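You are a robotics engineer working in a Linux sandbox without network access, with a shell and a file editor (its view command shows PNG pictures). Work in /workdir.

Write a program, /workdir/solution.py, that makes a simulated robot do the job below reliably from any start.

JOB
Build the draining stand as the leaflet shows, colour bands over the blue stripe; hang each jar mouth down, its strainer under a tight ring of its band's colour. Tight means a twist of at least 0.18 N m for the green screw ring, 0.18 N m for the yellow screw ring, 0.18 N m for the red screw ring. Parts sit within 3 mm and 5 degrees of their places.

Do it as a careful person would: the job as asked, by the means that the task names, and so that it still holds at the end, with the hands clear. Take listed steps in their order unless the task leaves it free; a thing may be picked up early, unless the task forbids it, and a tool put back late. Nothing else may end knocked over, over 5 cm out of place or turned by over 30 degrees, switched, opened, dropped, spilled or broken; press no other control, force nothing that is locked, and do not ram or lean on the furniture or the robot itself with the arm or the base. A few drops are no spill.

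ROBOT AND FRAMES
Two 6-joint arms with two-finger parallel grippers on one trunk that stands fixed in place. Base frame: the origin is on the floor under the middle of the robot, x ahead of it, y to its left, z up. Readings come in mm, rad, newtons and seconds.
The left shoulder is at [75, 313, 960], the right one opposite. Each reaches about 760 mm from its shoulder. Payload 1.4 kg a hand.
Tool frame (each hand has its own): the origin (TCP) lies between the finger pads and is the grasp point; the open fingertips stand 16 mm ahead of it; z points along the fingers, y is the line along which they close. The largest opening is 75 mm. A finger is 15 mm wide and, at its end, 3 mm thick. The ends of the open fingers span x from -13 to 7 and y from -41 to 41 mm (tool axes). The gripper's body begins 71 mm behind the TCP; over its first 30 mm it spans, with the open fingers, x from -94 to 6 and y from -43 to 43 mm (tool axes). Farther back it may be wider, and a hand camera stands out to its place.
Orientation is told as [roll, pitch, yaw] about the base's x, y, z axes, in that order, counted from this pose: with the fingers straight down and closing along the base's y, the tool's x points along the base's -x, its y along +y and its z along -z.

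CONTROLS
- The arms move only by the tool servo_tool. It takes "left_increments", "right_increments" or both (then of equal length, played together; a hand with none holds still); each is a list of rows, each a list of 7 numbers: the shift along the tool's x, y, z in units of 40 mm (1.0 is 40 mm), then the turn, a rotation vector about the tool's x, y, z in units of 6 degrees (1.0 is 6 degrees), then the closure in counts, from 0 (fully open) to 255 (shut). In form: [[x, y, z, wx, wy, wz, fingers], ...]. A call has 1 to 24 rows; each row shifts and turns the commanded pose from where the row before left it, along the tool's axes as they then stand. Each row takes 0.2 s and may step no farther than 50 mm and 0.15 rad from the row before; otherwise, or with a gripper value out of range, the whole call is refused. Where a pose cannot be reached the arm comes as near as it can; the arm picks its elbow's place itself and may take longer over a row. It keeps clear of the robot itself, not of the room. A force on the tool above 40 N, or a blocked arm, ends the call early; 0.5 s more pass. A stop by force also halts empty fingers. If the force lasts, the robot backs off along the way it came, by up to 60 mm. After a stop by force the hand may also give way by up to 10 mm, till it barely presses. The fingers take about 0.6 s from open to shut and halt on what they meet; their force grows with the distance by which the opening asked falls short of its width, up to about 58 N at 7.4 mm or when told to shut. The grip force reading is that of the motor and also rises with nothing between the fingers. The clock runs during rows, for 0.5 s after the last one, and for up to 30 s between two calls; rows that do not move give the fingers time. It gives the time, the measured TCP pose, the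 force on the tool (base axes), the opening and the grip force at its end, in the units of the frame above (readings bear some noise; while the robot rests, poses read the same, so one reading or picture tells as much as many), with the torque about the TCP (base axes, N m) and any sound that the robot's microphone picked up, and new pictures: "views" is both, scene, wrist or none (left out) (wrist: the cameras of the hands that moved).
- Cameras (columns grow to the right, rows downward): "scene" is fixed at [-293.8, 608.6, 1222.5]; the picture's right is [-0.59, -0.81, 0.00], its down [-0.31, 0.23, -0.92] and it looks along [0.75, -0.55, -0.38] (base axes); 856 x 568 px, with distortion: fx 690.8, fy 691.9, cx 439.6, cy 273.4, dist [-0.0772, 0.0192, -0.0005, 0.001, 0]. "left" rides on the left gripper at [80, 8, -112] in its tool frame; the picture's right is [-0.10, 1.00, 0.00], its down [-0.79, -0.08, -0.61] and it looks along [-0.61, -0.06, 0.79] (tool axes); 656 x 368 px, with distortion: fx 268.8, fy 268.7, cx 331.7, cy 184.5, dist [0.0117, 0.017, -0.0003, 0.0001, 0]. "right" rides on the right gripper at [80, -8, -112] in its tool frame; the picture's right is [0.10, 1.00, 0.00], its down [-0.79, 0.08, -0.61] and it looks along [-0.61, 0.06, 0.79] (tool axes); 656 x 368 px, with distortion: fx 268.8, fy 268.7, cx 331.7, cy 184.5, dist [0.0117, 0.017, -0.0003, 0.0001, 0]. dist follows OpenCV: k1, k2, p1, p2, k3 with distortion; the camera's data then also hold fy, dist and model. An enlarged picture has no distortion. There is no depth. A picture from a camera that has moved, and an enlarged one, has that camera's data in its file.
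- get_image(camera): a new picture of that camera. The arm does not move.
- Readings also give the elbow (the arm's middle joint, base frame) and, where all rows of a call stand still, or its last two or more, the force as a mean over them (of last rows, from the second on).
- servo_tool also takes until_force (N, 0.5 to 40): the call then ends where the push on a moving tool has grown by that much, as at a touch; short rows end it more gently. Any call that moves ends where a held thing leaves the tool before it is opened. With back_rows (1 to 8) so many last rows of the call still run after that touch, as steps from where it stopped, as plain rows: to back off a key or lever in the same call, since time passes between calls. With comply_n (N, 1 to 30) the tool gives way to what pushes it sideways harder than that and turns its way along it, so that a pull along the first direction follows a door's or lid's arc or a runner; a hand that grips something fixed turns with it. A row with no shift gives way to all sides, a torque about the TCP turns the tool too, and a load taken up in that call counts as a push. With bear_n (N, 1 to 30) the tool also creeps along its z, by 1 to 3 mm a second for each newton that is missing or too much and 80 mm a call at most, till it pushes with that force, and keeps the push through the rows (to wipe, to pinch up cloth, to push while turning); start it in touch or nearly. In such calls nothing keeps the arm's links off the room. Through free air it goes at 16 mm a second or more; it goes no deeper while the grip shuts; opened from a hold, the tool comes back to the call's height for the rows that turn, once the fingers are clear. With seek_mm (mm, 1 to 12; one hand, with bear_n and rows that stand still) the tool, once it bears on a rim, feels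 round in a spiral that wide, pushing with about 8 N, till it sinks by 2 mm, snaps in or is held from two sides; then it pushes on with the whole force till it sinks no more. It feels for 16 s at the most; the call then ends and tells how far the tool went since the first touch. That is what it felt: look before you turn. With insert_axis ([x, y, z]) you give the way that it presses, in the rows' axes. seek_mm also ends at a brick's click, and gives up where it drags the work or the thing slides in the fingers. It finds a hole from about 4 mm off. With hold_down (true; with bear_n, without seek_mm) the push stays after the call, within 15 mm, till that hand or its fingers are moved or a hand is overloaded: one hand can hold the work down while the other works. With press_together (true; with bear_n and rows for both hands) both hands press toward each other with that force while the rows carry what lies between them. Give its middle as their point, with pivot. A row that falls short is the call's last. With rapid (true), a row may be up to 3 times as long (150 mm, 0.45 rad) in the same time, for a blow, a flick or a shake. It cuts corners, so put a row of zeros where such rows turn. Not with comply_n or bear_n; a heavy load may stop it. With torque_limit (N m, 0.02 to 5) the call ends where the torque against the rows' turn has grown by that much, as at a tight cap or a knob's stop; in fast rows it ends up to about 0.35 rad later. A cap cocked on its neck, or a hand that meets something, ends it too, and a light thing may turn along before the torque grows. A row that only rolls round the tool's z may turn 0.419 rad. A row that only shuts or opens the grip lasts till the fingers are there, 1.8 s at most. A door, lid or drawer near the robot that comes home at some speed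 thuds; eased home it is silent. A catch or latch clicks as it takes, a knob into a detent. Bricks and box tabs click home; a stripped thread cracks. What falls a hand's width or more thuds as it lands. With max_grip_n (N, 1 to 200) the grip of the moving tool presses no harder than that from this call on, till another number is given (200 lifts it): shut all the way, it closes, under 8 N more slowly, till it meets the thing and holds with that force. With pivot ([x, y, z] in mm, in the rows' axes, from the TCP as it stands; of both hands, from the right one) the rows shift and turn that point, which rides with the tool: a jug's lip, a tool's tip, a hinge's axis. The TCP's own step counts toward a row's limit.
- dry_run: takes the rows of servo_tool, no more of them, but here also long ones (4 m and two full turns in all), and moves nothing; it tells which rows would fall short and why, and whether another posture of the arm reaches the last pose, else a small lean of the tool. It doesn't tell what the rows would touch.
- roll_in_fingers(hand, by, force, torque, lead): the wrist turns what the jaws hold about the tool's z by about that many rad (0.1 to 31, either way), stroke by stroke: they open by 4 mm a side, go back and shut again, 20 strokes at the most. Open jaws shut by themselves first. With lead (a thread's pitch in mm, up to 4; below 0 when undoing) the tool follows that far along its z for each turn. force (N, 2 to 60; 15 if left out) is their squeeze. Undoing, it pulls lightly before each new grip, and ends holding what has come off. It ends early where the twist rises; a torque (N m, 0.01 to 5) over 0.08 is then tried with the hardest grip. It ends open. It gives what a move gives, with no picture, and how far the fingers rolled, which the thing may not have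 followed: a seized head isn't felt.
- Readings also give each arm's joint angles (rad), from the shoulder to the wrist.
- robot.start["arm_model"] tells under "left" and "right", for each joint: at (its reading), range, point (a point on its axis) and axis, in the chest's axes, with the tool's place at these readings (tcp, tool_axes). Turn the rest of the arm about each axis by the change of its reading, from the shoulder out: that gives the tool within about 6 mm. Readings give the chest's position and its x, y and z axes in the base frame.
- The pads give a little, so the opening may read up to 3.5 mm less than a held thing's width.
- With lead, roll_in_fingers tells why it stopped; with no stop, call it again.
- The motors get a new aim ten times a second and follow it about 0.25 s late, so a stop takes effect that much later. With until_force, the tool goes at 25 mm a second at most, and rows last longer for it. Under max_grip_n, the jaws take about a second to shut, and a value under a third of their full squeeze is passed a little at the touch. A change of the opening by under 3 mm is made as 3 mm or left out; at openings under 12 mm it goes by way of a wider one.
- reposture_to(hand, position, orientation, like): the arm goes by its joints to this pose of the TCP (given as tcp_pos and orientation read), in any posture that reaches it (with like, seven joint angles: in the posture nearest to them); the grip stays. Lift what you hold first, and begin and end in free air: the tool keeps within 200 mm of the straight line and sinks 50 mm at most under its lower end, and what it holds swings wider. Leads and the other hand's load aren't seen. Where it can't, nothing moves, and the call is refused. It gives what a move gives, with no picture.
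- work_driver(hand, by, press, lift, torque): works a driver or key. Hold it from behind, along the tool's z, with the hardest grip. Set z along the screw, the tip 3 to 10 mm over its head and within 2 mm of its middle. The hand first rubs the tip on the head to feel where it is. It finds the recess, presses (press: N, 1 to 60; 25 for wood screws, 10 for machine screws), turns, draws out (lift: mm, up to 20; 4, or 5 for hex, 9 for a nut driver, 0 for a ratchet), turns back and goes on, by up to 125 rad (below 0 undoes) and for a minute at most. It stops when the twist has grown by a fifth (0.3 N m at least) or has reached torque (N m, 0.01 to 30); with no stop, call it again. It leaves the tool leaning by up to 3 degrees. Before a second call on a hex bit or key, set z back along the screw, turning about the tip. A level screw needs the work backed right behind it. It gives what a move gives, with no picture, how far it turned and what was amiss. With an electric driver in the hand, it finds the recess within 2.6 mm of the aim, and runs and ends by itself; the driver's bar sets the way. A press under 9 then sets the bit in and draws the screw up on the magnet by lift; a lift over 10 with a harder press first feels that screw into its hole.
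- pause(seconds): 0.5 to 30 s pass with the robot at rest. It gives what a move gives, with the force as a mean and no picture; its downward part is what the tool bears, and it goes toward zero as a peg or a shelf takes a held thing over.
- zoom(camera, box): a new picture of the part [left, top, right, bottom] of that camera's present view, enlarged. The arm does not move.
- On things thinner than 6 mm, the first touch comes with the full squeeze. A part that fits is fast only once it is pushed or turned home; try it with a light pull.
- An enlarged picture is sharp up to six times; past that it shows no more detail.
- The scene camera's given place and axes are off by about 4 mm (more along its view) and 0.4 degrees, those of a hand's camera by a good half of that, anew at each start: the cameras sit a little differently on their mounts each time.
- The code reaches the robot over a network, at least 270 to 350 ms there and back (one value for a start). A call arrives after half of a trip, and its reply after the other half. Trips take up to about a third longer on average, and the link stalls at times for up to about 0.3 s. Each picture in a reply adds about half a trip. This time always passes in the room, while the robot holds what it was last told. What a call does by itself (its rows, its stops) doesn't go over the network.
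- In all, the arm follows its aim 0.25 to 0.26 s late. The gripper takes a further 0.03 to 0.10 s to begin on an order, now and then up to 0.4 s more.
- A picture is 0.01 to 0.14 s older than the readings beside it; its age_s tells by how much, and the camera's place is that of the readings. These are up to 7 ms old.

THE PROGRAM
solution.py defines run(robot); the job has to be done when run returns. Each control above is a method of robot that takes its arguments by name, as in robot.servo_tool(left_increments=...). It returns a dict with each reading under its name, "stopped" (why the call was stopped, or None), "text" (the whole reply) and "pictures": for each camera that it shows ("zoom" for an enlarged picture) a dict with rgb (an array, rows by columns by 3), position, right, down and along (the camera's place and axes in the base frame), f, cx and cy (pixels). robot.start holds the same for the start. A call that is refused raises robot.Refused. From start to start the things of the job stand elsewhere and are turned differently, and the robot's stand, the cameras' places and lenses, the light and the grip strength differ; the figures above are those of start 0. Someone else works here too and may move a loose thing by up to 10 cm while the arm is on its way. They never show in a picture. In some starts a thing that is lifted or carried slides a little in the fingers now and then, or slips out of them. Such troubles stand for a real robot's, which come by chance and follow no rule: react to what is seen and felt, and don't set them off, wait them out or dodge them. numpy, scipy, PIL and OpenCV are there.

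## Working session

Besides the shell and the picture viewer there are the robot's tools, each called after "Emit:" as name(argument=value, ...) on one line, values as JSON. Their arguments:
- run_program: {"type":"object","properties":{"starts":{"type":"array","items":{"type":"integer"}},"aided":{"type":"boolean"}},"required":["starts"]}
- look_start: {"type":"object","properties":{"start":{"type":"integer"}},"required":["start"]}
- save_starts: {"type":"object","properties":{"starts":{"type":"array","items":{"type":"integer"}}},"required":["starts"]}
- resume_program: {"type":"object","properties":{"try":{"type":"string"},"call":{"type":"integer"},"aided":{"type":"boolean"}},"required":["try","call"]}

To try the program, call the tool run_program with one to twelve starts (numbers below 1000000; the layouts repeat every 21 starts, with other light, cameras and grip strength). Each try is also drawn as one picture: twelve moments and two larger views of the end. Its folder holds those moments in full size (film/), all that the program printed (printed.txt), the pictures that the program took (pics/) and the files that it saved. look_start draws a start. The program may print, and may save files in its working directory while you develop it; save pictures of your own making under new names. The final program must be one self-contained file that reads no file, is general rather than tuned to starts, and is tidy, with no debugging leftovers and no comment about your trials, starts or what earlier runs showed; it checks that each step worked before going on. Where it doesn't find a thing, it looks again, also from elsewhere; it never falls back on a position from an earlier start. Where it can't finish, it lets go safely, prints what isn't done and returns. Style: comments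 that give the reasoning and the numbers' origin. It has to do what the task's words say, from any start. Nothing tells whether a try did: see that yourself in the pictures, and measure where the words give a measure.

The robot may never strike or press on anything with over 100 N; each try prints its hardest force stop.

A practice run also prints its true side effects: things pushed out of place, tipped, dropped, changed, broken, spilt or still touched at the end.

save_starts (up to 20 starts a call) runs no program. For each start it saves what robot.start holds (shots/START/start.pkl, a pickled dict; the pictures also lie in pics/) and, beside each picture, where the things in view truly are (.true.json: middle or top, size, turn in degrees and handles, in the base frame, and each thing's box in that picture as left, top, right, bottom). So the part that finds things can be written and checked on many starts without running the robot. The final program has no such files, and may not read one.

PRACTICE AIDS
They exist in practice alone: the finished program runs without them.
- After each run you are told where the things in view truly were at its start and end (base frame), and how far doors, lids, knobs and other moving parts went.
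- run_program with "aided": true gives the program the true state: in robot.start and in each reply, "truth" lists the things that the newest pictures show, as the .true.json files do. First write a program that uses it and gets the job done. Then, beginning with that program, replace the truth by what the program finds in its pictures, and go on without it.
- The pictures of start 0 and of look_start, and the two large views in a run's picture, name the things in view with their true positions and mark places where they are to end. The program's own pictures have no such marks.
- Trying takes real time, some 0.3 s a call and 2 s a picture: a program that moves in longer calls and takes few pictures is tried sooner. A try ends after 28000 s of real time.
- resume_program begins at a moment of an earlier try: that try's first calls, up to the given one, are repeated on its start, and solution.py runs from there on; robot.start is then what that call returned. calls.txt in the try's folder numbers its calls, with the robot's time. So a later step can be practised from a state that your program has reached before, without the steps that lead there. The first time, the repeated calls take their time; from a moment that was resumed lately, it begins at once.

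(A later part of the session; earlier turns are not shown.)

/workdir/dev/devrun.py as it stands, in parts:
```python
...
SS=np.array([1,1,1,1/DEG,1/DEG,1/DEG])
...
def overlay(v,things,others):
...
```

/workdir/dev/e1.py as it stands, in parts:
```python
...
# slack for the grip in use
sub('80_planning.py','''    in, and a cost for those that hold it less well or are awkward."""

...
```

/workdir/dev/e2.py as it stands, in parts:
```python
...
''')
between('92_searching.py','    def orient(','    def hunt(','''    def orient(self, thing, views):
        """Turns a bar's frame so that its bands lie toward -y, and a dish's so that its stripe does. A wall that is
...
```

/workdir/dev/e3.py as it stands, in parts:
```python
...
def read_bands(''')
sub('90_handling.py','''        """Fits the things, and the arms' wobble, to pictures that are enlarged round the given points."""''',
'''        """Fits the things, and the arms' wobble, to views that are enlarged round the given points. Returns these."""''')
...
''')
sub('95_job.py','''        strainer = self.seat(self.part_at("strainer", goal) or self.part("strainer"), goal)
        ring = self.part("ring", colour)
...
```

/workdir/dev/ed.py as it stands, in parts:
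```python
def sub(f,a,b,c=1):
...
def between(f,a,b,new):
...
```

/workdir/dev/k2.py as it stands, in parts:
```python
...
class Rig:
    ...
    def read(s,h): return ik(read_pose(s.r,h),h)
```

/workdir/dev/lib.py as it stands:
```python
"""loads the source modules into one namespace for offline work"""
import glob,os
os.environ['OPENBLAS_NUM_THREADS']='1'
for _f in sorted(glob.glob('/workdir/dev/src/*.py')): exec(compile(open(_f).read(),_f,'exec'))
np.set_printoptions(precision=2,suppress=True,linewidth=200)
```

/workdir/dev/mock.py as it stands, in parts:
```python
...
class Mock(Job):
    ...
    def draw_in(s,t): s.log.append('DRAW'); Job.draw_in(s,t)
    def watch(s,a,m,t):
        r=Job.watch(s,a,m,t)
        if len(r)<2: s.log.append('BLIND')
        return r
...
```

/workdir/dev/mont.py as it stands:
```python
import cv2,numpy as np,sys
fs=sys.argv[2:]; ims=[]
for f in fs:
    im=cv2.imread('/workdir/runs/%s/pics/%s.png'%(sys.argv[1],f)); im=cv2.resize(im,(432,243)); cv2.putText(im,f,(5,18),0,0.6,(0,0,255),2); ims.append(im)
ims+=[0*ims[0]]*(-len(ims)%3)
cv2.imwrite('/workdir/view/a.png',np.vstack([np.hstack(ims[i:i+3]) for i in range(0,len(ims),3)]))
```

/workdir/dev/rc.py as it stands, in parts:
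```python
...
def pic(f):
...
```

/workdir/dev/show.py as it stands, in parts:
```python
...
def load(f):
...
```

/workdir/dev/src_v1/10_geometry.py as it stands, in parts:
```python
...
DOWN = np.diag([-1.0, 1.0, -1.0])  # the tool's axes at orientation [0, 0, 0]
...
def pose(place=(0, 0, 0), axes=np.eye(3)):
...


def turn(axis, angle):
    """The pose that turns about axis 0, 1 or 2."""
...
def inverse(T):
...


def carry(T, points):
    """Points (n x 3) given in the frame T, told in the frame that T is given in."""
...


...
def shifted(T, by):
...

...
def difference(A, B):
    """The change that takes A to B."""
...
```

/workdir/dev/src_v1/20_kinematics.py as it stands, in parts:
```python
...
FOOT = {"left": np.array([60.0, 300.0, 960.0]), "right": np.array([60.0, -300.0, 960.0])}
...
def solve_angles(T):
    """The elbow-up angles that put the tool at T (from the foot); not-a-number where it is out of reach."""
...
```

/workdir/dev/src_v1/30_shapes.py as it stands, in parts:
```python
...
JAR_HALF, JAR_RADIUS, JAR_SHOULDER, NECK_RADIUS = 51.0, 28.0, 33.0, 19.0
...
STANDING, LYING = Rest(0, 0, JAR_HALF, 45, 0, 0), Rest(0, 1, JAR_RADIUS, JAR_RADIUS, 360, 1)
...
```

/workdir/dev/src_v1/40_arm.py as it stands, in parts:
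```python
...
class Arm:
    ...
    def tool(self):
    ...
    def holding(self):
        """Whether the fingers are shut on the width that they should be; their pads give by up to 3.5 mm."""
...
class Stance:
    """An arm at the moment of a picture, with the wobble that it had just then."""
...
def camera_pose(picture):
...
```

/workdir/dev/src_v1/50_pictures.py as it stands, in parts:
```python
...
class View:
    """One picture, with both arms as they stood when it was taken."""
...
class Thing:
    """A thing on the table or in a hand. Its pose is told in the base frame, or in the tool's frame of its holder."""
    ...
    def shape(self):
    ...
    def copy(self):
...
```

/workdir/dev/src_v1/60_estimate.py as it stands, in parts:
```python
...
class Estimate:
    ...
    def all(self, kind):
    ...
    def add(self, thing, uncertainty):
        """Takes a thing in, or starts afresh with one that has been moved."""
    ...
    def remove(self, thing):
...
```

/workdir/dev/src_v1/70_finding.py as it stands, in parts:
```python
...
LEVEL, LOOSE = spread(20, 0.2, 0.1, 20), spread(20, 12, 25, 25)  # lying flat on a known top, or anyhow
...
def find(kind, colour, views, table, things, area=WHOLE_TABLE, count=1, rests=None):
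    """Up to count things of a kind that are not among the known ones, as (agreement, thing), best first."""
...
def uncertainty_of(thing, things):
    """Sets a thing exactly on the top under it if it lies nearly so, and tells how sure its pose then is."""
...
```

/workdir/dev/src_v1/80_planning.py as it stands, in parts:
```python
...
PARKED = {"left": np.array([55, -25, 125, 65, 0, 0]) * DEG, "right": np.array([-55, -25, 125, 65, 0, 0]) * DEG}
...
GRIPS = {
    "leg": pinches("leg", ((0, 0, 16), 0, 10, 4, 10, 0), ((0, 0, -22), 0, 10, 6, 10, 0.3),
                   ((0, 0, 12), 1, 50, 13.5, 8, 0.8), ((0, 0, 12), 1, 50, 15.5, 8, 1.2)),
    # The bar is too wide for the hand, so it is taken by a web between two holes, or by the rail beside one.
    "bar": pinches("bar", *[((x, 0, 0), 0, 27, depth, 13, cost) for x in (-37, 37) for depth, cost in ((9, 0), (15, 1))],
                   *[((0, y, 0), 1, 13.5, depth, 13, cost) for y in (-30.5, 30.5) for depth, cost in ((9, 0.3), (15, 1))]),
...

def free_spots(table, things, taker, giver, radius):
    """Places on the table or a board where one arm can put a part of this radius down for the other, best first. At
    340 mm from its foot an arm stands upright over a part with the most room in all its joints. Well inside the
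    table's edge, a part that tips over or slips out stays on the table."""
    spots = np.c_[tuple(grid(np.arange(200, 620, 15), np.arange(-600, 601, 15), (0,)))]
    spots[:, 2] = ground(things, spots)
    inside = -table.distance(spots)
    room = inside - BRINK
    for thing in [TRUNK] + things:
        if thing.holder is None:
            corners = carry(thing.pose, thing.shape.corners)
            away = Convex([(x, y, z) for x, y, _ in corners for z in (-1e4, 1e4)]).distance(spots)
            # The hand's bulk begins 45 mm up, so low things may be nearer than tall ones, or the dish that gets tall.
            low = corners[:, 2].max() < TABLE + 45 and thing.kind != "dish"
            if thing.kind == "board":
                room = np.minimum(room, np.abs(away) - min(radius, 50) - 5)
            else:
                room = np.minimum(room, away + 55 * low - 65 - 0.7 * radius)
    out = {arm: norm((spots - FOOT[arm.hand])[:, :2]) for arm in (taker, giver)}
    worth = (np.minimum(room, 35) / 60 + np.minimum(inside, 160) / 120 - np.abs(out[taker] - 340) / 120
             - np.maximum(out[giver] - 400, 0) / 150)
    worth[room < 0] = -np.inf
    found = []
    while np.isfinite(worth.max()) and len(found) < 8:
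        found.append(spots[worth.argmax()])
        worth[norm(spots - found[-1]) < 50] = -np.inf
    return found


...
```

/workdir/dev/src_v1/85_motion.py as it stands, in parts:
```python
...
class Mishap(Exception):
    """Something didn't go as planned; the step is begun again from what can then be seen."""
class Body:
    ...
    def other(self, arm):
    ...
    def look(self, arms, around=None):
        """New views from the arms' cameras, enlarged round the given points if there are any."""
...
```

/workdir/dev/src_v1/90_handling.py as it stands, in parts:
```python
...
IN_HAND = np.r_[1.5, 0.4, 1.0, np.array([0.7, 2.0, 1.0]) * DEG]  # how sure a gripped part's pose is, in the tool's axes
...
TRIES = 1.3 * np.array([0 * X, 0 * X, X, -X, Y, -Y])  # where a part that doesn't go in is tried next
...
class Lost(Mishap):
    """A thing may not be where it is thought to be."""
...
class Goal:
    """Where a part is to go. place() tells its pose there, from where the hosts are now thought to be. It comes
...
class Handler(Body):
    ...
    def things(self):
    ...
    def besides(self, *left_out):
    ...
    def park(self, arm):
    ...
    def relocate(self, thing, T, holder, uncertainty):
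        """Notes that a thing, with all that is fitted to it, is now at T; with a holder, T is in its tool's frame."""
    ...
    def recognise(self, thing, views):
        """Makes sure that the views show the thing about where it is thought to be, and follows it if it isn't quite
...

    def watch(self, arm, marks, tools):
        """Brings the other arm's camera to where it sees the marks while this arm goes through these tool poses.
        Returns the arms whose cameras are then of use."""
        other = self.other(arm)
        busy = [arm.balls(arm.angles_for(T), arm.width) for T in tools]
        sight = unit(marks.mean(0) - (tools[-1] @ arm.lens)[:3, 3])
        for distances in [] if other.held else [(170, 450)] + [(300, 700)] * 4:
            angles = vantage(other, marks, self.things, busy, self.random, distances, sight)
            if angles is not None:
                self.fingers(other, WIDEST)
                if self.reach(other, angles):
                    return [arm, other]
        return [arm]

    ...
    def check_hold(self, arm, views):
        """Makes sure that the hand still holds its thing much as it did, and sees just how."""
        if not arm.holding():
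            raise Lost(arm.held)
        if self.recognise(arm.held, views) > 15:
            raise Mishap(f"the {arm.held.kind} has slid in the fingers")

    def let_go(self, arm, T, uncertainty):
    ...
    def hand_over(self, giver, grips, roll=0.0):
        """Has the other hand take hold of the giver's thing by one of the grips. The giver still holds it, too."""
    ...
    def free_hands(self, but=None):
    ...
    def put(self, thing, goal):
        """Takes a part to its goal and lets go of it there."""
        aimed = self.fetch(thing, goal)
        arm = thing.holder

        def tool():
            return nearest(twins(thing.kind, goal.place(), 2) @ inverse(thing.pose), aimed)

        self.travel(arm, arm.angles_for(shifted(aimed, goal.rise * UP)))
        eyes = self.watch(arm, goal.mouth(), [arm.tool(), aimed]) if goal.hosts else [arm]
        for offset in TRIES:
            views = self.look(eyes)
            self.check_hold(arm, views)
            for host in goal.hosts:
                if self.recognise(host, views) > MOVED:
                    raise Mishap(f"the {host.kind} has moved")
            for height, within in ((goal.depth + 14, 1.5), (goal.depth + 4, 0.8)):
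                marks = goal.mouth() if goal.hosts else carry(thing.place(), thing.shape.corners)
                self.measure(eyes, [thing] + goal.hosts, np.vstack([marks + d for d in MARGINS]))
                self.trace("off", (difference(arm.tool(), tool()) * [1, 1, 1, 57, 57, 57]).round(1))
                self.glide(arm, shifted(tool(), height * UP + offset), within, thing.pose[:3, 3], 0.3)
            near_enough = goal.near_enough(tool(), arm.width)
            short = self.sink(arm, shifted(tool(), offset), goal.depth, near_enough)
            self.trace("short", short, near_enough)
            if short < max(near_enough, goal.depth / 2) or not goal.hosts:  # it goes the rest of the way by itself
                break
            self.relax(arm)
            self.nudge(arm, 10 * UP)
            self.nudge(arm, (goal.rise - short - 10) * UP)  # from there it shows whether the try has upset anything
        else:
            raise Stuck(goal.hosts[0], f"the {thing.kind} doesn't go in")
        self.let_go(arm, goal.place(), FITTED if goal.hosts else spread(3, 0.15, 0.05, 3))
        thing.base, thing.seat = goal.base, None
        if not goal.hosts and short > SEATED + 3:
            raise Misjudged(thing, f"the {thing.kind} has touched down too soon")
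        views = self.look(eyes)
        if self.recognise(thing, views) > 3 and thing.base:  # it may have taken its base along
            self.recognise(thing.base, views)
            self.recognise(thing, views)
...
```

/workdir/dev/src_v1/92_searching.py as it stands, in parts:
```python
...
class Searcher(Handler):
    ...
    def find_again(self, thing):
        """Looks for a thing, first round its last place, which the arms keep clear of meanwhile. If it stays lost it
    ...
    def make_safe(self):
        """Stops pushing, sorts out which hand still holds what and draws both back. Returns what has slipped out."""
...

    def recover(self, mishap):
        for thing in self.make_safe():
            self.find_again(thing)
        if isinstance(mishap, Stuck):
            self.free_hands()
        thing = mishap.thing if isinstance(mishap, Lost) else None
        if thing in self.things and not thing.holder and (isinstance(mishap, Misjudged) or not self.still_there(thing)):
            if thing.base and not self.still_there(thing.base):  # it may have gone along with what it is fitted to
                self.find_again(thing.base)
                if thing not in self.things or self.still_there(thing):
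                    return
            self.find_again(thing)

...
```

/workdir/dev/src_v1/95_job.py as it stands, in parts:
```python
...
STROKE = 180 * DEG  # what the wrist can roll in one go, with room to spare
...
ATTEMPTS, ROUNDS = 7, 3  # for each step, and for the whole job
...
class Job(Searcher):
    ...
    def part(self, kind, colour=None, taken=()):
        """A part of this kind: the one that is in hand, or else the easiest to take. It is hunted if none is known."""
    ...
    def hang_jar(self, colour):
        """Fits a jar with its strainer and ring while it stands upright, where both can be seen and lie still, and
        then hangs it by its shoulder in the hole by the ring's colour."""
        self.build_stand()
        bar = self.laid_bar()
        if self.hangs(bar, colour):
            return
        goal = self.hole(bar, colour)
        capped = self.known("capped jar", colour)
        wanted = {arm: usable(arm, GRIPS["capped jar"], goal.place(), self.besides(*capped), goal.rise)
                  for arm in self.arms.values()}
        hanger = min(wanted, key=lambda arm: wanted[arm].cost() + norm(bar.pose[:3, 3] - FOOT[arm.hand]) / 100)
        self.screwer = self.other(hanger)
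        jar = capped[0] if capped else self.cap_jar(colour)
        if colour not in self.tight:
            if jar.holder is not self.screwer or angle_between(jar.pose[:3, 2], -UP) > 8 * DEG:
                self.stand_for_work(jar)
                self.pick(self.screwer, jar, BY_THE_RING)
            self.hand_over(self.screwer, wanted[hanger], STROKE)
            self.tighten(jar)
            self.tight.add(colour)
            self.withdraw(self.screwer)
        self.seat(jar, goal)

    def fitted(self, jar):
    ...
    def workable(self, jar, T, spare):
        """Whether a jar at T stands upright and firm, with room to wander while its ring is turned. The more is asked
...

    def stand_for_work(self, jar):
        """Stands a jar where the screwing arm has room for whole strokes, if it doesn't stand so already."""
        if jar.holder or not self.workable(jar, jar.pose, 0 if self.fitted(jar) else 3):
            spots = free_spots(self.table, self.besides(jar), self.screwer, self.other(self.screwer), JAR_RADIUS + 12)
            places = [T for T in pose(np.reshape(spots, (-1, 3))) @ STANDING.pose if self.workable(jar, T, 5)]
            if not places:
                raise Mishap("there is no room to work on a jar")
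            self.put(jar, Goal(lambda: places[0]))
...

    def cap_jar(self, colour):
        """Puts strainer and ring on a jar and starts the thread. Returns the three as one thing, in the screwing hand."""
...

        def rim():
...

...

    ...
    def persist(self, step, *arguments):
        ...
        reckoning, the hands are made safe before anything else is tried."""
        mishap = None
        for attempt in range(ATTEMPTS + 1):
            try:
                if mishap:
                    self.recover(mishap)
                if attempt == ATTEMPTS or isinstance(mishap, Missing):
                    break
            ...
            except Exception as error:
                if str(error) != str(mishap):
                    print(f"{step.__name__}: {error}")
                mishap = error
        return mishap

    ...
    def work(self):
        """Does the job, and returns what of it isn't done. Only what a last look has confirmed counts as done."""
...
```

```bash
cd /workdir/dev; python rc.py 030_start114; sed -n 90,262p src/50_pictures.py; cat src/60_estimate.py
```

```text
030_start114 [[ 268. -540.]
 [1092. -540.]
 [1092.  828.]
 [ 268.  828.]]
   board blue [ 492. -156.  735.] tilt 0 yaw 89
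   board blue [463. 485. 735.] tilt 0 yaw 96
   dish white [489. 140. 735.] tilt 0 yaw 90
   bar wood [454. 565. 765.] tilt 0 yaw 6
   ring green [604. 184. 743.] tilt 0 yaw 6
   ring yellow [366. 445. 753.] tilt 0 yaw 5
   ring red [456. 455. 753.] tilt 0 yaw -8
   leg wood [562. 405. 785.] tilt 0 yaw 97
   leg wood [592. 488. 786.] tilt 0 yaw 105
   leaflet white [779. 141. 735.] tilt 0 yaw -89
   cloth white [ 621. -459.  735.] tilt 0 yaw 7
   jar jade [536. -85. 796.] tilt 0 yaw 1
   jar jade [373. -33. 796.] tilt 0 yaw 1
   strainer steel [320. 152. 742.] tilt 0 yaw 0
   strainer steel [622. -82. 752.] tilt 0 yaw -0
   strainer steel [314.  71. 742.] tilt 0 yaw 0
                cv2.circle(mask, pixel.astype(int).tolist(), int(self.focal[0] * (radius + 2) / depth), 0, -1)
        return mask

    def blank(self, mask, corners):
        if local(self.camera, corners)[:, 2].min() > -60:
            pixels = np.clip(self.project(corners), -1e4, 1e4)
            cv2.fillConvexPoly(mask, cv2.convexHull(pixels.astype(np.int32)), 0)

    def sample(self, pixels, colour=None, screens=()):
        """The picture, or how well it fits a colour (0 to 1), at an array of pixels. Where one of the screens shows,
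        no colour fits."""
        source = self.image if colour is None else self.colour(colour)
        for screen in screens:
            source = source.copy()
            self.blank(source, carry(screen.pose, screen.shape.corners))
        values = cv2.remap(source, pixels.astype(np.float32), None, cv2.INTER_LINEAR, borderMode=cv2.BORDER_REPLICATE)
        return values / np.float32(1 if colour is None else 255)

    def hands_hide(self, points):
        eye, tool, own = self.camera[:3, 3], self.stance.tool, self.stance.own_hand
        return own.hides(local(tool, eye), local(tool, points), 0.1) | behind(self.other.balls, eye, points)


def behind(balls, eye, points):
    centres, radii = balls
    length = norm(points - eye)[:, None]
    along = (points - eye) / length @ (centres - eye).T
    aside = norm(centres - eye) ** 2 - along ** 2
    return ((aside < (radii + 3) ** 2) & (along > 0) & (along < length + 5)).any(1)


class Thing:
    """A thing on the table or in a hand. Its pose is told in the base frame, or in the tool's frame of its holder."""

    def __init__(self, kind, T, colour=None, holder=None):
        self.kind, self.pose, self.colour, self.holder = kind, T, colour, holder
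        self.base = None  # the dish or jar that it has been fitted to, and that takes it along
        self.seat = None  # its pose in that base's frame, once it has been seen to sit there

    @property
    def shape(self):
        return SHAPES[self.kind]

    def copy(self):
        return Thing(self.kind, self.pose, self.colour, self.holder)

    def seen_from(self, view):
        return self.pose if self.holder is None else view.stances[self.holder.hand].tool @ self.pose

    def place(self):
        return self.pose if self.holder is None else self.holder.tool() @ self.pose

    def distance(self, points):
        return self.shape.distance(local(self.place(), points))


def hidden_by(things, view, points):
    """Which points lie behind one of the things or behind a hand."""
    eye = view.camera[:3, 3]
    hidden = view.hands_hide(points)
    length = norm(points - eye)
    rays = (points - eye) / length[:, None]
    for thing in things:
        T = thing.seen_from(view)
        along = np.clip(rays @ (T[:3, 3] - eye), 0, length)
        near = ~hidden & (norm(eye + along[:, None] * rays - T[:3, 3]) < thing.shape.radius)
        if near.any():
            hidden[near] = thing.shape.hides(local(T, eye), local(T, points[near]), 1.5)
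    return hidden


class Sighting:
    """The edges of one thing that one view should show, and where it does show them."""

    def __init__(self, view, thing, others):
        self.view, self.thing = view, thing
        T = thing.seen_from(view)
        eye = local(T, view.camera[:3, 3])
        edges = thing.shape.outline(eye)
        edges = edges[view.within(view.project(carry(T, edges[:, :3])))]
        # A point is on the outline where the sight line just beside it misses the thing; that tells its inner side.
        self.side = np.zeros(len(edges))
        if len(edges):
            points = edges[:, :3]
            beside = unit(cross(points - eye, edges[:, 3:])) * 1.2
            hits = [np.any([body.hides(eye, 2 * (points + k * beside) - eye, 0) for body in thing.shape.coloured], 0)
                    for k in (1, -1)]
            keep = ~hidden_by([other for other in others if other is not thing], view, carry(T, points))
            for body in thing.shape.opaque:
                keep &= ~body.hides(eye, points, 0.8)
            edges, self.side = edges[keep], (1.0 * hits[0] - hits[1])[keep]
        self.edges = edges
        self.weight = np.zeros(len(edges))

    def locate(self):
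        """The points in the base frame and in the picture, and the picture's direction across each edge."""
        T = self.thing.seen_from(self.view)
        points, along = carry(T, self.edges[:, :3]), self.edges[:, 3:] @ T[:3, :3].T
        beside = unit(cross(points - self.view.camera[:3, 3], along))
        pixels, ahead, across = self.view.project(np.stack([points, points + 0.1 * along, points + 0.1 * beside]))
        tangent = unit(ahead - pixels)
        normal = np.c_[-tangent[:, 1], tangent[:, 0]]
        scale = 10 * ((across - pixels) * normal).sum(1)
        return points, pixels, normal * np.sign(scale)[:, None], beside * np.abs(scale)[:, None]

    def axes(self):
        """Turns a change of the thing's pose, which for a held thing is told in the tool's axes, into the base's."""
        holder = self.thing.holder
        return np.kron(np.eye(2), self.view.stances[holder.hand].tool[:3, :3] if holder else np.eye(3))

    def search(self, reach, by_colour):
        """Looks up to reach mm across each edge: for where the thing's colour ends, or else for any sharp step."""
        _, pixels, normal, slope = self.locate()
        self.reach = reach = max(3.0 if by_colour else 2.0, reach * np.median(norm(slope)))
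        step = max(0.5, reach / 12)
        offsets = np.arange(-reach - 2 * step, reach + 2.1 * step, step)
        track = pixels[:, None] + normal[:, None] * offsets[:, None]
        if by_colour:
            fit = self.view.sample(track, self.thing.colour) - 0.5 * self.view.sample(track, "lit")
            gain = np.cumsum(fit * -self.side[:, None], 1)
            gain -= 0.02 * np.abs(offsets) / step
            best = np.clip(gain.argmax(1), 1, len(offsets) - 2)
            rows = np.arange(len(best))
            clear = np.minimum(gain[rows, best] - gain[rows, np.maximum(best - 3, 0)],
                               gain[rows, best] - gain[rows, np.minimum(best + 3, len(offsets) - 1)])
            found, self.weight = offsets[best] + step / 2, ramp(clear, 0.15, 0.6) * np.abs(self.side)
        else:
            tangent = np.c_[-normal[:, 1], normal[:, 0]][:, None]
            profile = sum(self.view.sample(track + k * tangent) for k in (-1.5, 0, 1.5)) / 3
            slope = norm(profile[:, 2:] - profile[:, :-2]) / (2 * step)
            left, middle, right = slope[:, :-2], slope[:, 1:-1], slope[:, 2:]
            merit = ((middle >= left) & (middle >= right)) * np.sqrt(middle) * np.exp(-(offsets[2:-2] / reach) ** 2)
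            at = np.arange(len(merit)), merit.argmax(1)
            bend = np.minimum(left[at] - 2 * middle[at] + right[at], -1e-6)
            found = offsets[2:-2][at[1]] + step * np.clip(0.5 * (left[at] - right[at]) / bend, -0.5, 0.5)
            self.weight = ramp(middle[at], 2.5, 8) * (merit[at] > 0)
        self.targets = pixels + normal * found[:, None]

    def equations(self, share, doubt):
        """Normal equations for a change of the thing's pose against the camera. Points that are off by more than
        this share of the reach count less and less; doubt is the error that all the points may have in common."""
        tolerance = share * self.reach
        points, pixels, normal, slope = self.locate()
        miss = ((self.targets - pixels) * normal).sum(1)
        rows = np.c_[slope, cross(points - self.thing.seen_from(self.view)[:3, 3], slope)]
        weight = self.weight / (1 + (miss / tolerance) ** 2) ** 2 / (2 * tolerance) ** 2
        H = rows.T @ (rows * weight[:, None])
        # Distance shows only in the apparent size, and the model's size is true to some 0.3 mm.
        sight = np.r_[points.mean(0) - self.view.camera[:3, 3], 0, 0, 0] * 0.3 / self.thing.shape.radius
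        damp = np.linalg.inv(np.eye(6) + H @ (np.diag(doubt ** 2) + np.outer(sight, sight)))
        return damp @ H, damp @ (rows.T @ (weight * miss))

    def steps(self, uncertainty, reach=30):
        """How sharply the picture changes at each of some places across each edge, and by how many of these places
        the edge shifts with a change of the thing's pose."""
        points, pixels, normal, slope = self.locate()
        rows = np.c_[slope, cross(points - self.thing.seen_from(self.view)[:3, 3], slope)] @ self.axes()
        step = max(0.8, np.median(norm(rows * uncertainty)) / 9)
        profile = self.view.sample(pixels[:, None] + normal[:, None] * step * np.arange(-reach - 1, reach + 2)[:, None])
        return np.sqrt(ramp(norm(profile[:, 2:] - profile[:, :-2]), 4, 90)).astype(np.float32), rows / step

    def misses(self):
        _, pixels, normal, _ = self.locate()
        return np.where(self.weight > 0.3, np.abs(((self.targets - pixels) * normal).sum(1)), 99)

    def contrast(self):
        """For each point of the outline, how much more of the thing's colour lies just inside than just outside."""
        _, pixels, normal, slope = self.locate()
        inward = normal * (self.side * np.clip(2 * norm(slope), 2, 8))[:, None]
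        track = np.stack([pixels + inward, pixels - inward], 1)
        colour, lit = self.view.sample(track, self.thing.colour), self.view.sample(track, "lit")
        return (colour[:, 0] - colour[:, 1])[(self.side != 0) & (lit[:, 0] > 0.5)]


# ----------------------------------------------------------------------------------------------------------------
# One joint estimate of both arms' errors and of all the things' poses, with its covariance.
# ----------------------------------------------------------------------------------------------------------------


def spread(shift, height, tilt, spin):
    """How uncertain a pose is: sideways and in height (mm), in tilt and about the upright (degrees)."""
    return np.array([shift, shift, height, tilt * DEG, tilt * DEG, spin * DEG])


MODEL_DOUBT = spread(0.15, 0.15, 0.1, 0.1)  # a model's edges are no truer than this, however many are seen


def sightings(views, things, others):
    found = []
    for view, thing in itertools.product(views, things):
        centre = local(view.camera, thing.seen_from(view)[:3, 3])
        edge = np.abs(centre[:2] / max(centre[2], 1) * view.focal + view.centre - view.size / 2) - view.size / 2
        if centre[2] > 0 and edge.max() * centre[2] / view.focal[0] < 2 * thing.shape.radius:
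            found.append(Sighting(view, thing, others))
    return [s for s in found if len(s.edges) >= 6]


def searches(views, things, others, rounds):
    """Looks for the things' edges again and again. Each round is (reach in mm, whether to go by colour)."""
    for number, (reach, by_colour) in enumerate(rounds):
        if number % 2 == 0:
            seen = sightings(views, things, others)
        for sighting in seen:
            sighting.search(reach, by_colour)
        yield seen


class Estimate:
    def __init__(self, arms):
        self.arms, self.things = arms, []
        self.covariance = np.diag(np.tile(ERROR_SPREAD, 2) ** 2)
        self.head_start = np.concatenate([arms[hand].errors - USUAL_ERRORS for hand in HANDS])

    def block(self, owner):
        size = len(ERROR_SPREAD)
        if isinstance(owner, Arm):
            return HANDS.index(owner.hand) * size + np.arange(size)
        return 2 * size + 6 * self.things.index(owner) + np.arange(6)

    def all(self, kind):
        return [thing for thing in self.things if thing.kind == kind]

    def add(self, thing, uncertainty):
        """Takes a thing in, or starts afresh with one that has been moved."""
        if thing not in self.things:
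            self.things.append(thing)
            self.covariance = np.pad(self.covariance, (0, 6))
        block = self.block(thing)
        self.covariance[block, :] = self.covariance[:, block] = 0
        self.loosen(thing, uncertainty)

    def loosen(self, owner, uncertainty):
        block = self.block(owner)
        self.covariance[block, block] += uncertainty ** 2

    def remove(self, thing):
        block = self.block(thing)
        self.covariance = np.delete(np.delete(self.covariance, block, 0), block, 1)
        self.things.remove(thing)

    def adjust(self, views, rounds):
        """Fits everything to what the views show. rounds yields, one after the other, lists of their sightings."""
        stances = list({id(s): s for view in views for s in view.stances.values()}.values())
        kept = len(self.covariance)
        prior = np.zeros((kept + 6 * len(stances),) * 2)
        prior[:kept, :kept] = np.linalg.inv(self.covariance)
        prior[kept:, kept:] = np.diag(np.tile(WOBBLE_SPREAD, len(stances)) ** -2.0)
        offset = np.concatenate([np.zeros(kept)] + [s.wobble for s in stances])
        offset[:len(self.head_start)], self.head_start = self.head_start, ()
        columns = {id(s): np.r_[self.block(s.arm), kept + 6 * i + np.arange(6)] for i, s in enumerate(stances)}
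        H = prior
        for stance in stances:
            stance.update()
        for seen in rounds:
            for share in (1 / 2, 1 / 3):
                H, pull = prior.copy(), -prior @ offset
                for sighting in seen:
                    slope = self.slope(sighting, columns, len(prior))
                    used = np.flatnonzero(slope.any(0))
                    H6, pull6 = sighting.equations(share, MODEL_DOUBT)
                    H[np.ix_(used, used)] += slope[:, used].T @ H6 @ slope[:, used]
                    pull[used] += slope[:, used].T @ pull6
                change = np.linalg.solve(H, pull)
                offset += change
                for arm in self.arms.values():
                    arm.errors = arm.errors + change[self.block(arm)]
                for thing in self.things:
                    thing.pose = nudged(thing.pose, change[self.block(thing)])
                for stance in stances:
                    stance.wobble = offset[columns[id(stance)][-6:]]
                    stance.update()
        self.covariance = np.linalg.inv(H)[:kept, :kept]

    def slope(self, sighting, columns, size):
        """How the thing moves against the camera with each unknown."""
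        view, thing = sighting.view, sighting.thing
        centre = thing.seen_from(view)[:3, 3]
        slope = np.zeros((6, size))
        slope[:, columns[id(view.stance)]] = -moved_to(centre - view.stance.camera[:3, 3]) @ view.stance.camera_slope
        slope[:, self.block(thing)] = sighting.axes()
        if thing.holder:
            stance = view.stances[thing.holder.hand]
            slope[:, columns[id(stance)]] += moved_to(centre - stance.tool[:3, 3]) @ stance.tool_slope
        slope[np.abs(slope) < 1e-7] = 0
        return slope
```

```bash
python /workdir/dev/mont.py 030_start114 121_right 124_zoom 127_zoom 135_left 137_zoom 147_left 153_left 154_right 165_zoom 166_zoom 199_zoom 200_zoom; python - <<'E'
import json,glob
for n in (114,):
    seen={}
    for f in glob.glob(f'/workdir/shots/{n}/pics/*.true.json'):
        d=json.load(open(f)); d=d if isinstance(d,list) else d.get('things',d.get('truth'))
        for t in d: seen[tuple(t['centre'])]=t
    print(n,[(t['name'],t['centre'],t.get('yaw'),t.get('tilt')) for t in seen.values()])
E
```

```text
114 [('drip dish', [490.0, 140.0, 746.0], -90.0, 0), ('holed bar', [456.0, 565.0, 765.0], 6.0, 0), ('stand leg', [557.0, 464.0, 785.0], -84.0, 0), ('stand leg', [563.0, 405.0, 785.0], -84.0, 0), ('sprouting jar', [535.0, -85.0, 796.0], -44.0, 0), ('mesh strainer', [621.0, -81.0, 751.0], 19.0, 0), ('sprouting jar', [373.0, -33.0, 796.0], -175.0, 0), ('mesh strainer', [320.0, 153.0, 741.0], -40.0, 0), ('sprouting jar', [409.0, -348.0, 762.0], 0.0, 90), ('mesh strainer', [314.0, 72.0, 741.0], 89.0, 0), ('green screw ring', [604.0, 184.0, 743.0], 40.0, 0), ('yellow screw ring', [368.0, 445.0, 753.0], -84.0, 0), ('red screw ring', [457.0, 454.0, 753.0], -84.0, 0), ('draining stand parts board', [464.0, 485.0, 748.0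], -84.0, 0), ('draining stand parts board', [493.0, -154.0, 740.0], -91.0, 0), ('napkin', [631.0, -443.0, 757.0], None, None)]
```

View /workdir/view/a.png

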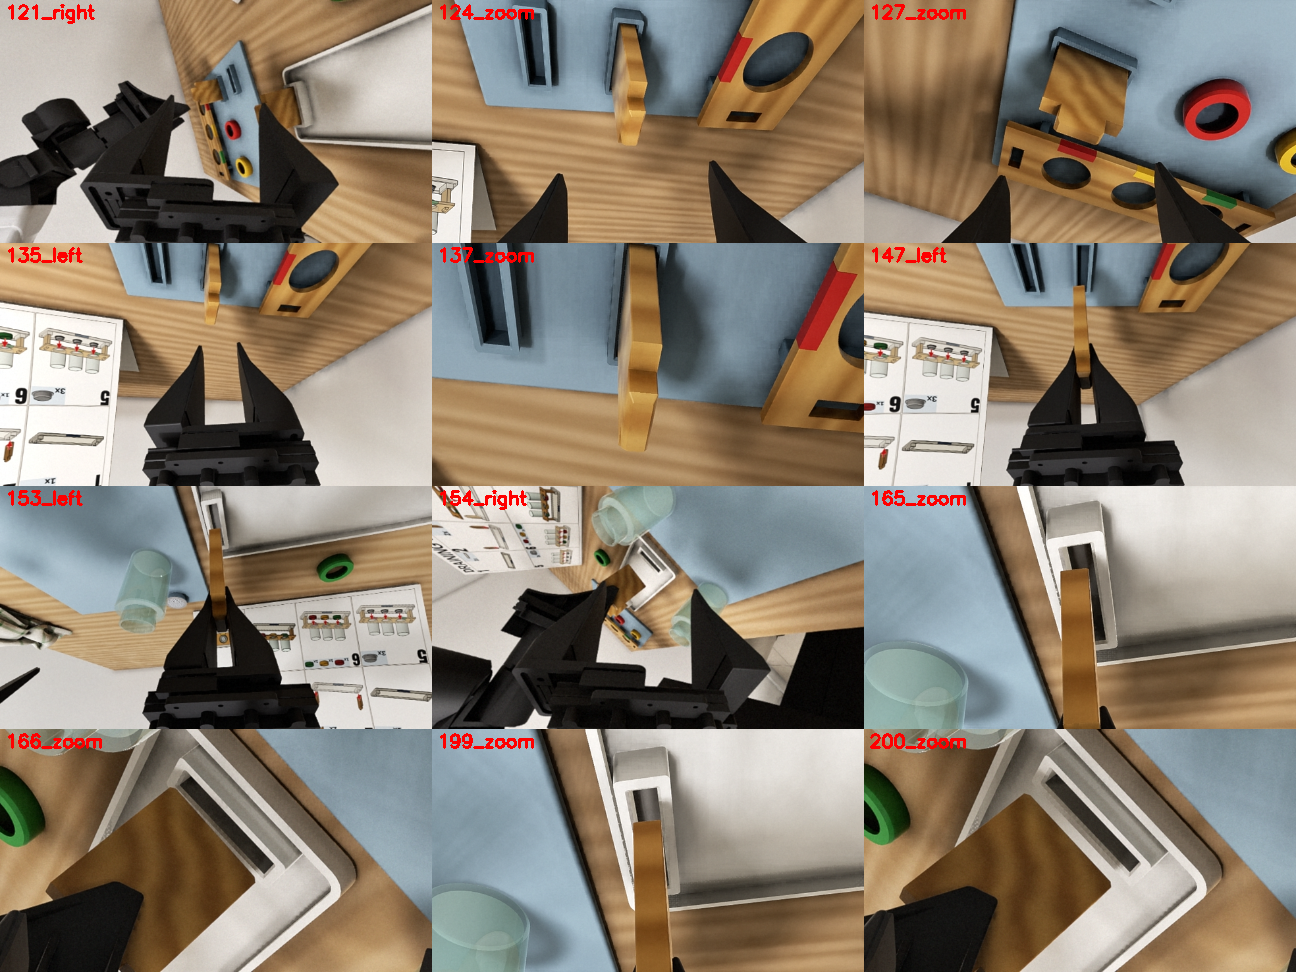

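```bash
cd /workdir/dev; cat > t_114.py <<'E'
from rc import *
import lib
run='030_start114'; D='/workdir/runs/'+run+'/pics/'
views,est,table=pickle.load(open(f'/tmp/fe_{run}.pkl','rb')); arms=est.arms
W=Job.__new__(Job); W.arms=arms; W.estimate=est; W.table=table
def tr(w,what,*a):
    if what=='recognise': w.merit=a[2]
lib.Handler.trace=tr
def at(h,f,width):
    p=pic(D+f+'.png'); a=arms[h]; a.angles=solve_angles(shifted(camera_pose(p)@inverse(a.lens),-FOOT[h])); a.aim=a.angles.copy(); a.width=width; return p
def two(l,r):
    pl=at('left',l,54); pr=at('right',r,75); S={k:Stance(a) for k,a in arms.items()}; return [View(pl,'left',S),View(pr,'right',S)]
for t in est.things[:]:
    if t.kind in('bar','leg','ring','jar','strainer'): est.remove(t)
bar=Thing('bar',pose((491,140,811))@turn(2,np.pi/2),'wood'); est.add(bar,LEVEL)
red=Thing('capped jar',pose((491,66,848),DOWN),'red jade'); est.add(red,LEVEL)
L=arms['left']; vs=two('889_zoom','890_zoom'); low=L.tool()
jar=Thing('capped jar',inverse(L.tool())@pose((491,140,848+21+4),DOWN),'yellow jade',L); est.add(jar,IN_HAND); L.held=jar; believed=jar.pose.copy()
print('believed',believed[:3,3].round(1),believed[:3,2].round(2))
ims=[overlay(v,[jar,bar],W.things) for v in vs]
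for l,r in(('881_left','882_right'),('906_left','907_right'),('958_left','959_right')):
    vs=two(l,r); W.relocate(jar,believed,L,IN_HAND); print(l,'%.1f'%W.recognise(jar,vs),'%.2f'%W.merit,(difference(believed,jar.pose)*SS).round(1))
ims+=[overlay(v,[jar,bar],W.things) for v in vs]
cv2.imwrite('/workdir/view/a.png',np.vstack([np.hstack([cv2.resize(i,(650,365)) for i in ims[i:i+2]]) for i in range(0,4,2)])[...,::-1])
E
python t_114.py
```

```text
believed [-30.3  -0.7  25.2] [-0.79  0.03  0.62]
881_left 11.1 0.43 [10.2  1.  -4.3  0.1  1.1  0.2]
906_left 10.8 0.46 [ 8.4  0.5 -6.9  0.1 -2.7  1.2]
958_left 10.9 0.43 [ 8.2  0.8 -7.2  0.3 -2.9  1. ]
```

View /workdir/view/a.png

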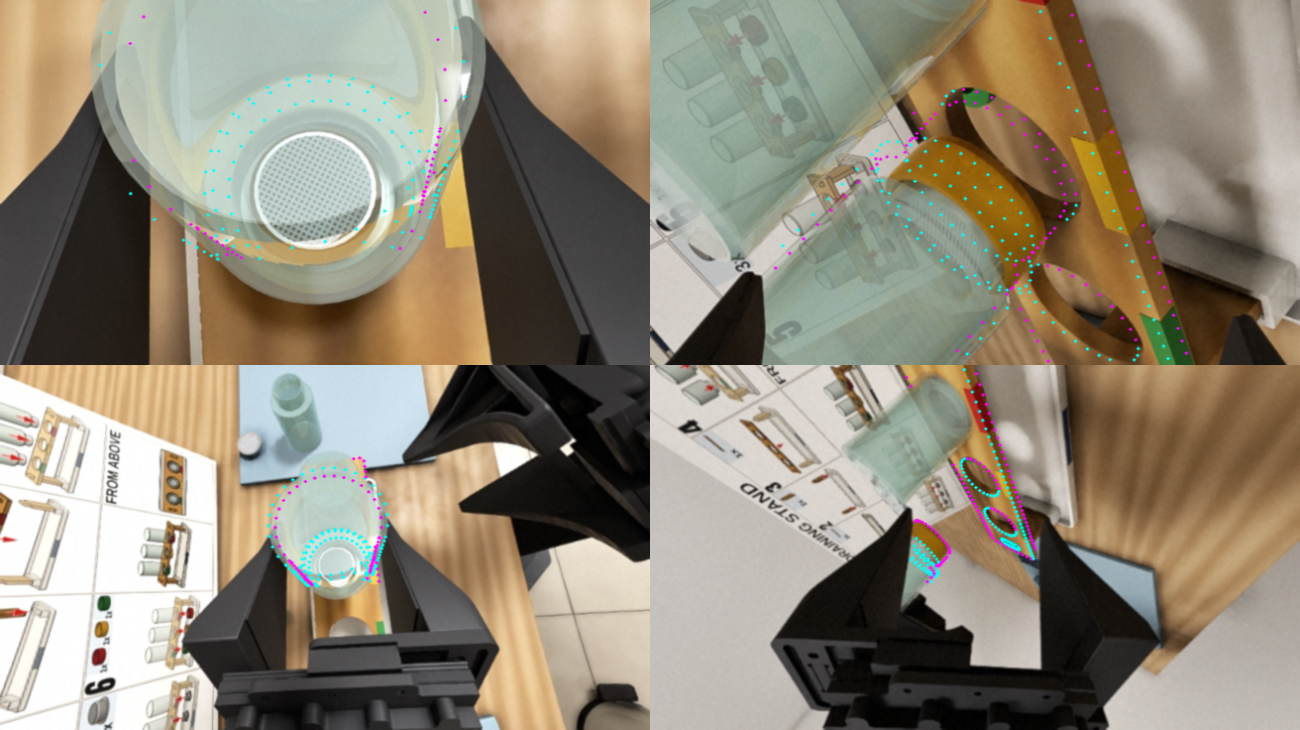

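```bash
cd /workdir/dev; cat ed.py; python - <<'E'
from ed import *
H='90_handling.py'
sub(H,'''    def watch(self, arm, marks, tools):''','''    def watch(self, arm, marks, tools, closest=170):''')
sub(H,'''[(170, 450)] + [(300, 700)] * 4''','''[(closest, 450)] + [(300, 700)] * 4''')
sub(H,'''        """Makes sure that the hand still holds its thing much as it did, and sees just how."""
        if not arm.holding():
            raise Lost(arm.held)
        if self.recognise(arm.held, views) > 15:
            raise Mishap(f"the {arm.held.kind} has slid in the fingers")
''','''        """Makes sure that the hand still holds its thing much as it did, and sees just how. A single camera may see a
        slip where there is none, as when it looks at a jar end on, so the other one is asked about any over 6 mm."""
        thing, before = arm.held, arm.held.pose
        if not arm.holding():
            raise Lost(thing)
        off = self.recognise(thing, views)
        if off > 6 and len(views) < 2:
            self.relocate(thing, before, arm, IN_HAND)
            off = self.examine(arm)
        if off > 15:
            raise Mishap(f"the {thing.kind} has slid in the fingers")

    def examine(self, arm):
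        """Looks at what a hand holds from the side as well, and from far enough to clear a thing that has swivelled.
        Returns how far off it was."""
        eyes = self.watch(arm, carry(arm.held.place(), arm.held.shape.corners), [arm.tool()], 240)
        off = self.recognise(arm.held, self.look(eyes))
        if eyes[1:]:
            self.park(eyes[1])
        return off
''')
sub(H,'''        eyes = self.watch(arm, goal.mouth(), [arm.tool(), aimed]) if goal.hosts else [arm]
        for offset in TRIES:
            views = self.look(eyes)
''','''        for offset in TRIES:
            eyes = self.watch(arm, goal.mouth(), [arm.tool(), aimed]) if goal.hosts else [arm]
            views = self.look(eyes)
''')
sub(H,'''  # from there it shows whether the try has upset anything
''','''  # from there it shows whether the try has upset anything
            self.examine(arm)
''')
S='92_searching.py'
sub(S,'''    def recover(self, mishap):
        for thing in self.make_safe():
            self.find_again(thing)
        if isinstance(mishap, Stuck):
            self.free_hands()
''','''    def recover(self, mishap, repeated):
        """Makes sure of all that a mishap has put in doubt. If it keeps happening, the grip may be to blame."""
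        for thing in self.make_safe():
            self.find_again(thing)
        for arm in self.arms.values():
            if arm.held:
                self.examine(arm)
        if repeated or isinstance(mishap, Stuck):
            self.free_hands()
''')
J='95_job.py'
sub(J,'''        mishap = None
        for attempt in range(ATTEMPTS + 1):
            try:
                if mishap:
                    self.recover(mishap)
''','''        mishap, repeated = None, False
        for attempt in range(ATTEMPTS + 1):
            try:
                if mishap:
                    self.recover(mishap, repeated)
''')
sub(J,'''                if str(error) != str(mishap):
                    print(f"{step.__name__}: {error}")
                mishap = error
''','''                mishap, repeated = error, str(error) == str(mishap)
                if not repeated:
                    print(f"{step.__name__}: {error}")
''')
between(J,'''    def stand_for_work(self, jar):''','''    def cap_jar(self, colour):''','''    def work_place(self, jar):
        """The best free pose for a jar that the screwing arm is to work on, or None."""
        spots = free_spots(self.table, self.besides(jar), self.screwer, self.other(self.screwer), JAR_RADIUS + 6, 10)
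        places = pose(np.reshape(spots[:80], (-1, 3))) @ STANDING.pose
        return next((T for spare in (5, 2) for T in places if self.workable(jar, T, spare)), None)

    def stand_for_work(self, jar):
        """Stands a jar where the screwing arm has room for whole strokes, if it doesn't stand so already. If that arm
        has no room anywhere, the other one takes its part."""
        for _ in self.arms:
            if not jar.holder and self.workable(jar, jar.pose, 0 if self.fitted(jar) else 3):
                return
            place = self.work_place(jar)
            if place is not None:
                self.put(jar, Goal(lambda: place))
                if not self.workable(jar, jar.pose, 0):
                    raise Mishap("the jar doesn't stand where it was put")
                return
            self.screwer = self.other(self.screwer)
        raise Mishap("there is no room to work on a jar")

''')
sub(J,'''            self.hand_over(self.screwer, wanted[hanger], STROKE)
''','''            self.hand_over(self.screwer, wanted[self.other(self.screwer)] or GRIPS["capped jar"], STROKE)
''')
P='80_planning.py'
sub(P,'''def free_spots(table, things, taker, giver, radius):
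    """Places on the table or a board where one arm can put a part of this radius down for the other, best first. At
    340 mm from its foot an arm stands upright over a part with the most room in all its joints. Well inside the
    table's edge, a part that tips over or slips out stays on the table."""''','''def free_spots(table, things, taker, giver, radius, apart=50):
    """Places, so many mm apart, where one arm can put a part of this radius down for the other, best first. At 340 mm
    from its foot an arm stands upright over a part with the most room in all its joints. Well inside the table's
    edge, a part that tips over or slips out stays on the table."""''')
sub(P,'''and len(found) < 8:''','''and len(found) < 80:''')
sub(P,'''found[-1]) < 50]''','''found[-1]) < apart]''')
sub(J,'spots[:80]','spots')
E
grep -n "def work_place" -B3 -A24 src/95_job.py; grep -n "recover(" src/*.py devrun.py
```

```text
def sub(f,a,b,c=1):
    s=open('/workdir/dev/src/'+f).read(); assert a in s,(f,a); open('/workdir/dev/src/'+f,'w').write(s.replace(a,b,c))
def between(f,a,b,new):
    s=open('/workdir/dev/src/'+f).read(); i=s.index(a); j=s.index(b,i) if b else len(s); open('/workdir/dev/src/'+f,'w').write(s[:i]+new+s[j:])
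203-        return (T[2, 2] > 0.99 and level and self.table.distance(T[:3, 3]) < 14 - spare - BRINK
204-                and stroke_start(self.screwer, T @ pose(LOOSE_RING * UP), others, spare) is not None)
205-
206:    def work_place(self, jar):
207-        """The best free pose for a jar that the screwing arm is to work on, or None."""
208-        spots = free_spots(self.table, self.besides(jar), self.screwer, self.other(self.screwer), JAR_RADIUS + 6, 10)
209-        places = pose(np.reshape(spots, (-1, 3))) @ STANDING.pose
210-        return next((T for spare in (5, 2) for T in places if self.workable(jar, T, spare)), None)
211-
212-    def stand_for_work(self, jar):
213-        """Stands a jar where the screwing arm has room for whole strokes, if it doesn't stand so already. If that arm
214-        has no room anywhere, the other one takes its part."""
215-        for _ in self.arms:
216-            if not jar.holder and self.workable(jar, jar.pose, 0 if self.fitted(jar) else 3):
217-                return
218-            place = self.work_place(jar)
219-            if place is not None:
220-                self.put(jar, Goal(lambda: place))
221-                if not self.workable(jar, jar.pose, 0):
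222-                    raise Mishap("the jar doesn't stand where it was put")
223-                return
224-            self.screwer = self.other(self.screwer)
225-        raise Mishap("there is no room to work on a jar")
226-
227-    def cap_jar(self, colour):
228-        """Puts strainer and ring on a jar and starts the thread. Returns the three as one thing, in the screwing hand."""
229-        taken = [ring.base for ring in self.known("ring") if ring.colour != colour]
230-        jars = sorted((jar for jar in self.known("jar") if jar not in taken), key=lambda jar: -len(self.fitted(jar)))
src/92_searching.py:118:    def recover(self, mishap, repeated):
src/95_job.py:335:                    self.recover(mishap, repeated)
```

```bash
cd /workdir/dev; python - <<'E'
from ed import *
sub('80_planning.py','while np.isfinite(worth.max()) and len(found) < 80:','while np.isfinite(worth.max()):')
E
cat > t_sw.py <<'E'
from mock import *
import mock
class M2(Mock):
    def workable(s,jar,T,spare): return s.screwer.hand!=s.ban and Job.workable(s,jar,T,spare)
    def recognise(s,t,v):
        if t.holder and len(v)<2 and s.random.random()<0.1: s.log.append('EX'); return 8
        return 0
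    def look(s,arms,around=None): return [0]*len(arms)
for n in map(int,sys.argv[2:]):
    t0=time.time(); mock.W=W=M2(n); W.ban=sys.argv[1]; print(n,W.work(),'%.0fs'%(time.time()-t0),' '.join(W.log)[:1100],flush=True)
E
(python t_sw.py right 122 3 > /tmp/a.txt 2>&1 & (python mock.py 122 124; python t_sw.py left 7) > /tmp/b.txt 2>&1; wait); cat /tmp/a.txt /tmp/b.txt
```

```text
122 [] 47s S0 S2 L:leg24/0.3 L:leg48/0.6 L:bar24/0.3 R:jar12/0.3 @380,75/61 R:str18/0.5 N8 L:rin0/0.6 H0.3 | L:jar60/1.0 @380,75/61 R:str24/0.6 N7 L:rin0/0.6 H0.7 | | (inf 2.6) R:jar48/1.9 EX <<hang_jar: Mock.watch() takes 4 positional arguments but 5 were given>> (inf 2.0) @380,-60/60 L:jar48/0.5 @380,75/61 L:str6/1.6 N6 L:rin0/0.6 H0.7 | |
3 ['the green jar'] 35s S0 S2 L:leg12/0.3 L:leg42/0.5 L:bar18/0.3 R:jar6/0.3 @335,75/66 R:str12/0.5 N7 L:rin0/0.7 H0.4 | R:jar18/0.3 @335,75/66 R:str12/0.5 N7 L:rin0/0.6 H0.2 | | <<hang_jar: no jar can be found>> <<hang_jar: no jar can be found>> <<hang_jar: no jar can be found>>
122 42s 2901 S0 S2 L:leg24/0.3 L:leg48/0.6 L:bar24/0.3 R:jar0/0.3 @395,-90/75 R:str6/0.5 N7 L:rin24/0.8 H0.4 | L:jar60/1.0 @395,-90/75 R:str12/0.5 N6 L:rin24/0.8 H0.4 | | (inf 2.6) R:jar48/1.9 @380,-60/60 L:jar48/0.5 @395,-90/75 R:str24/0.6 N7 L:rin24/0.8 H0.3 | | []
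124 37s 2799 S0 S2 L:leg18/0.3 L:leg18/0.3 L:bar18/0.3 R:jar24/0.4 @395,-135/123 R:str0/0.5 N6 L:rin30/0.9 H0.4 | (inf 2.1) R:jar54/0.8 @425,-195/153 R:jar24/0.6 @395,-135/123 R:str0/0.5 N6 L:rin30/0.9 H0.3 | | R:jar48/0.6 @395,-135/123 R:str7/0.7 N7 L:rin30/0.8 H0.3 | | []
7 ['the yellow jar'] 34s S0 S2 L:leg12/0.3 L:leg36/0.4 L:bar18/0.3 R:jar0/0.3 @395,-195/124 R:str0/0.5 N6 L:rin42/1.0 H0.3 | (inf 2.0) R:jar36/0.7 @410,-300/137 R:jar30/0.5 EX <<hang_jar: Mock.watch() takes 4 positional arguments but 5 were given>> @395,-195/124 R:str6/0.5 N7 L:rin42/1.0 H0.3 | | L:jar66/0.8 @395,-195/124 <<hang_jar: no strainer can be found>> <<hang_jar: no strainer can be found>>
```

```bash
cd /workdir/dev; sed -i 's/def watch(s,a,m,t):/def watch(s,a,m,t,*k):/; s/r=Job.watch(s,a,m,t)/r=Job.watch(s,a,m,t,*k)/' mock.py; (nohup python mock.py 0 1 2 3 4 5 6 7 8 9 10 11 12 13 14 15 16 17 18 19 20 > /tmp/mock_all.txt 2>&1 &) ; cat > t_114b.py <<'E'
exec(open('t_114.py').read().split('for t in est.things[:]')[0])
def one(h,f,w=75):
    p=at(h,f,w); return View(p,h,{k:Stance(a) for k,a in arms.items()})
arms['right'].angles=PARKED['right'].copy()
for t in est.all('leg')+est.all('bar'): est.add(Thing('holder' if t.kind=='leg' else 'trestles',t.pose),LEVEL)
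legs=est.all('leg'); est.remove(legs[0]); leg=legs[1]
vs=[one('left','124_zoom'),one('left','127_zoom')]
def sh(t): return t.pose[:3,3].round(1),'yaw %.1f tilt %.1f'%(np.degrees(np.arctan2(t.pose[1,0],t.pose[0,0]))%180,np.degrees(np.arccos(t.pose[2,2])))
fs=find('leg','wood',vs,table,W.besides(leg),((532,439),(582,489)))
for m,t in fs: print('%.2f'%m,*sh(t))
ims=[overlay(v,[fs[0][1]],W.besides(leg)) for v in vs]
W.relocate(leg,fs[0][1].pose,None,uncertainty_of(fs[0][1],W.besides(leg)))
v=one('left','135_left',30); print('%.1f'%W.recognise(leg,[v]),'%.2f'%W.merit,*sh(leg)); ims.append(overlay(v,[leg],W.things))
v=one('left','137_zoom',30); ims.append(overlay(v,[leg],W.things))
y=arms['left'].tool()[:3,1]; print('tool y yaw',np.degrees(np.arctan2(y[1],y[0]))%180)
for t in est.all('leg'): pass
cv2.imwrite('/workdir/view/a.png',np.vstack([np.hstack([cv2.resize(i,(650,365)) for i in ims[i:i+2]]) for i in range(0,4,2)])[...,::-1])
E
python t_114b.py
```

```text
0.73 [555.6 464.3 785.5] yaw 95.9 tilt 0.0
1.5 0.79 [554.9 465.7 785.5] yaw 96.2 tilt nan
tool y yaw 110.09348062639228/workdir/dev/t_114b.py:8: RuntimeWarning: invalid value encountered in arccos
  def sh(t): return t.pose[:3,3].round(1),'yaw %.1f tilt %.1f'%(np.degrees(np.arctan2(t.pose[1,0],t.pose[0,0]))%180,np.degrees(np.arccos(t.pose[2,2])))
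```

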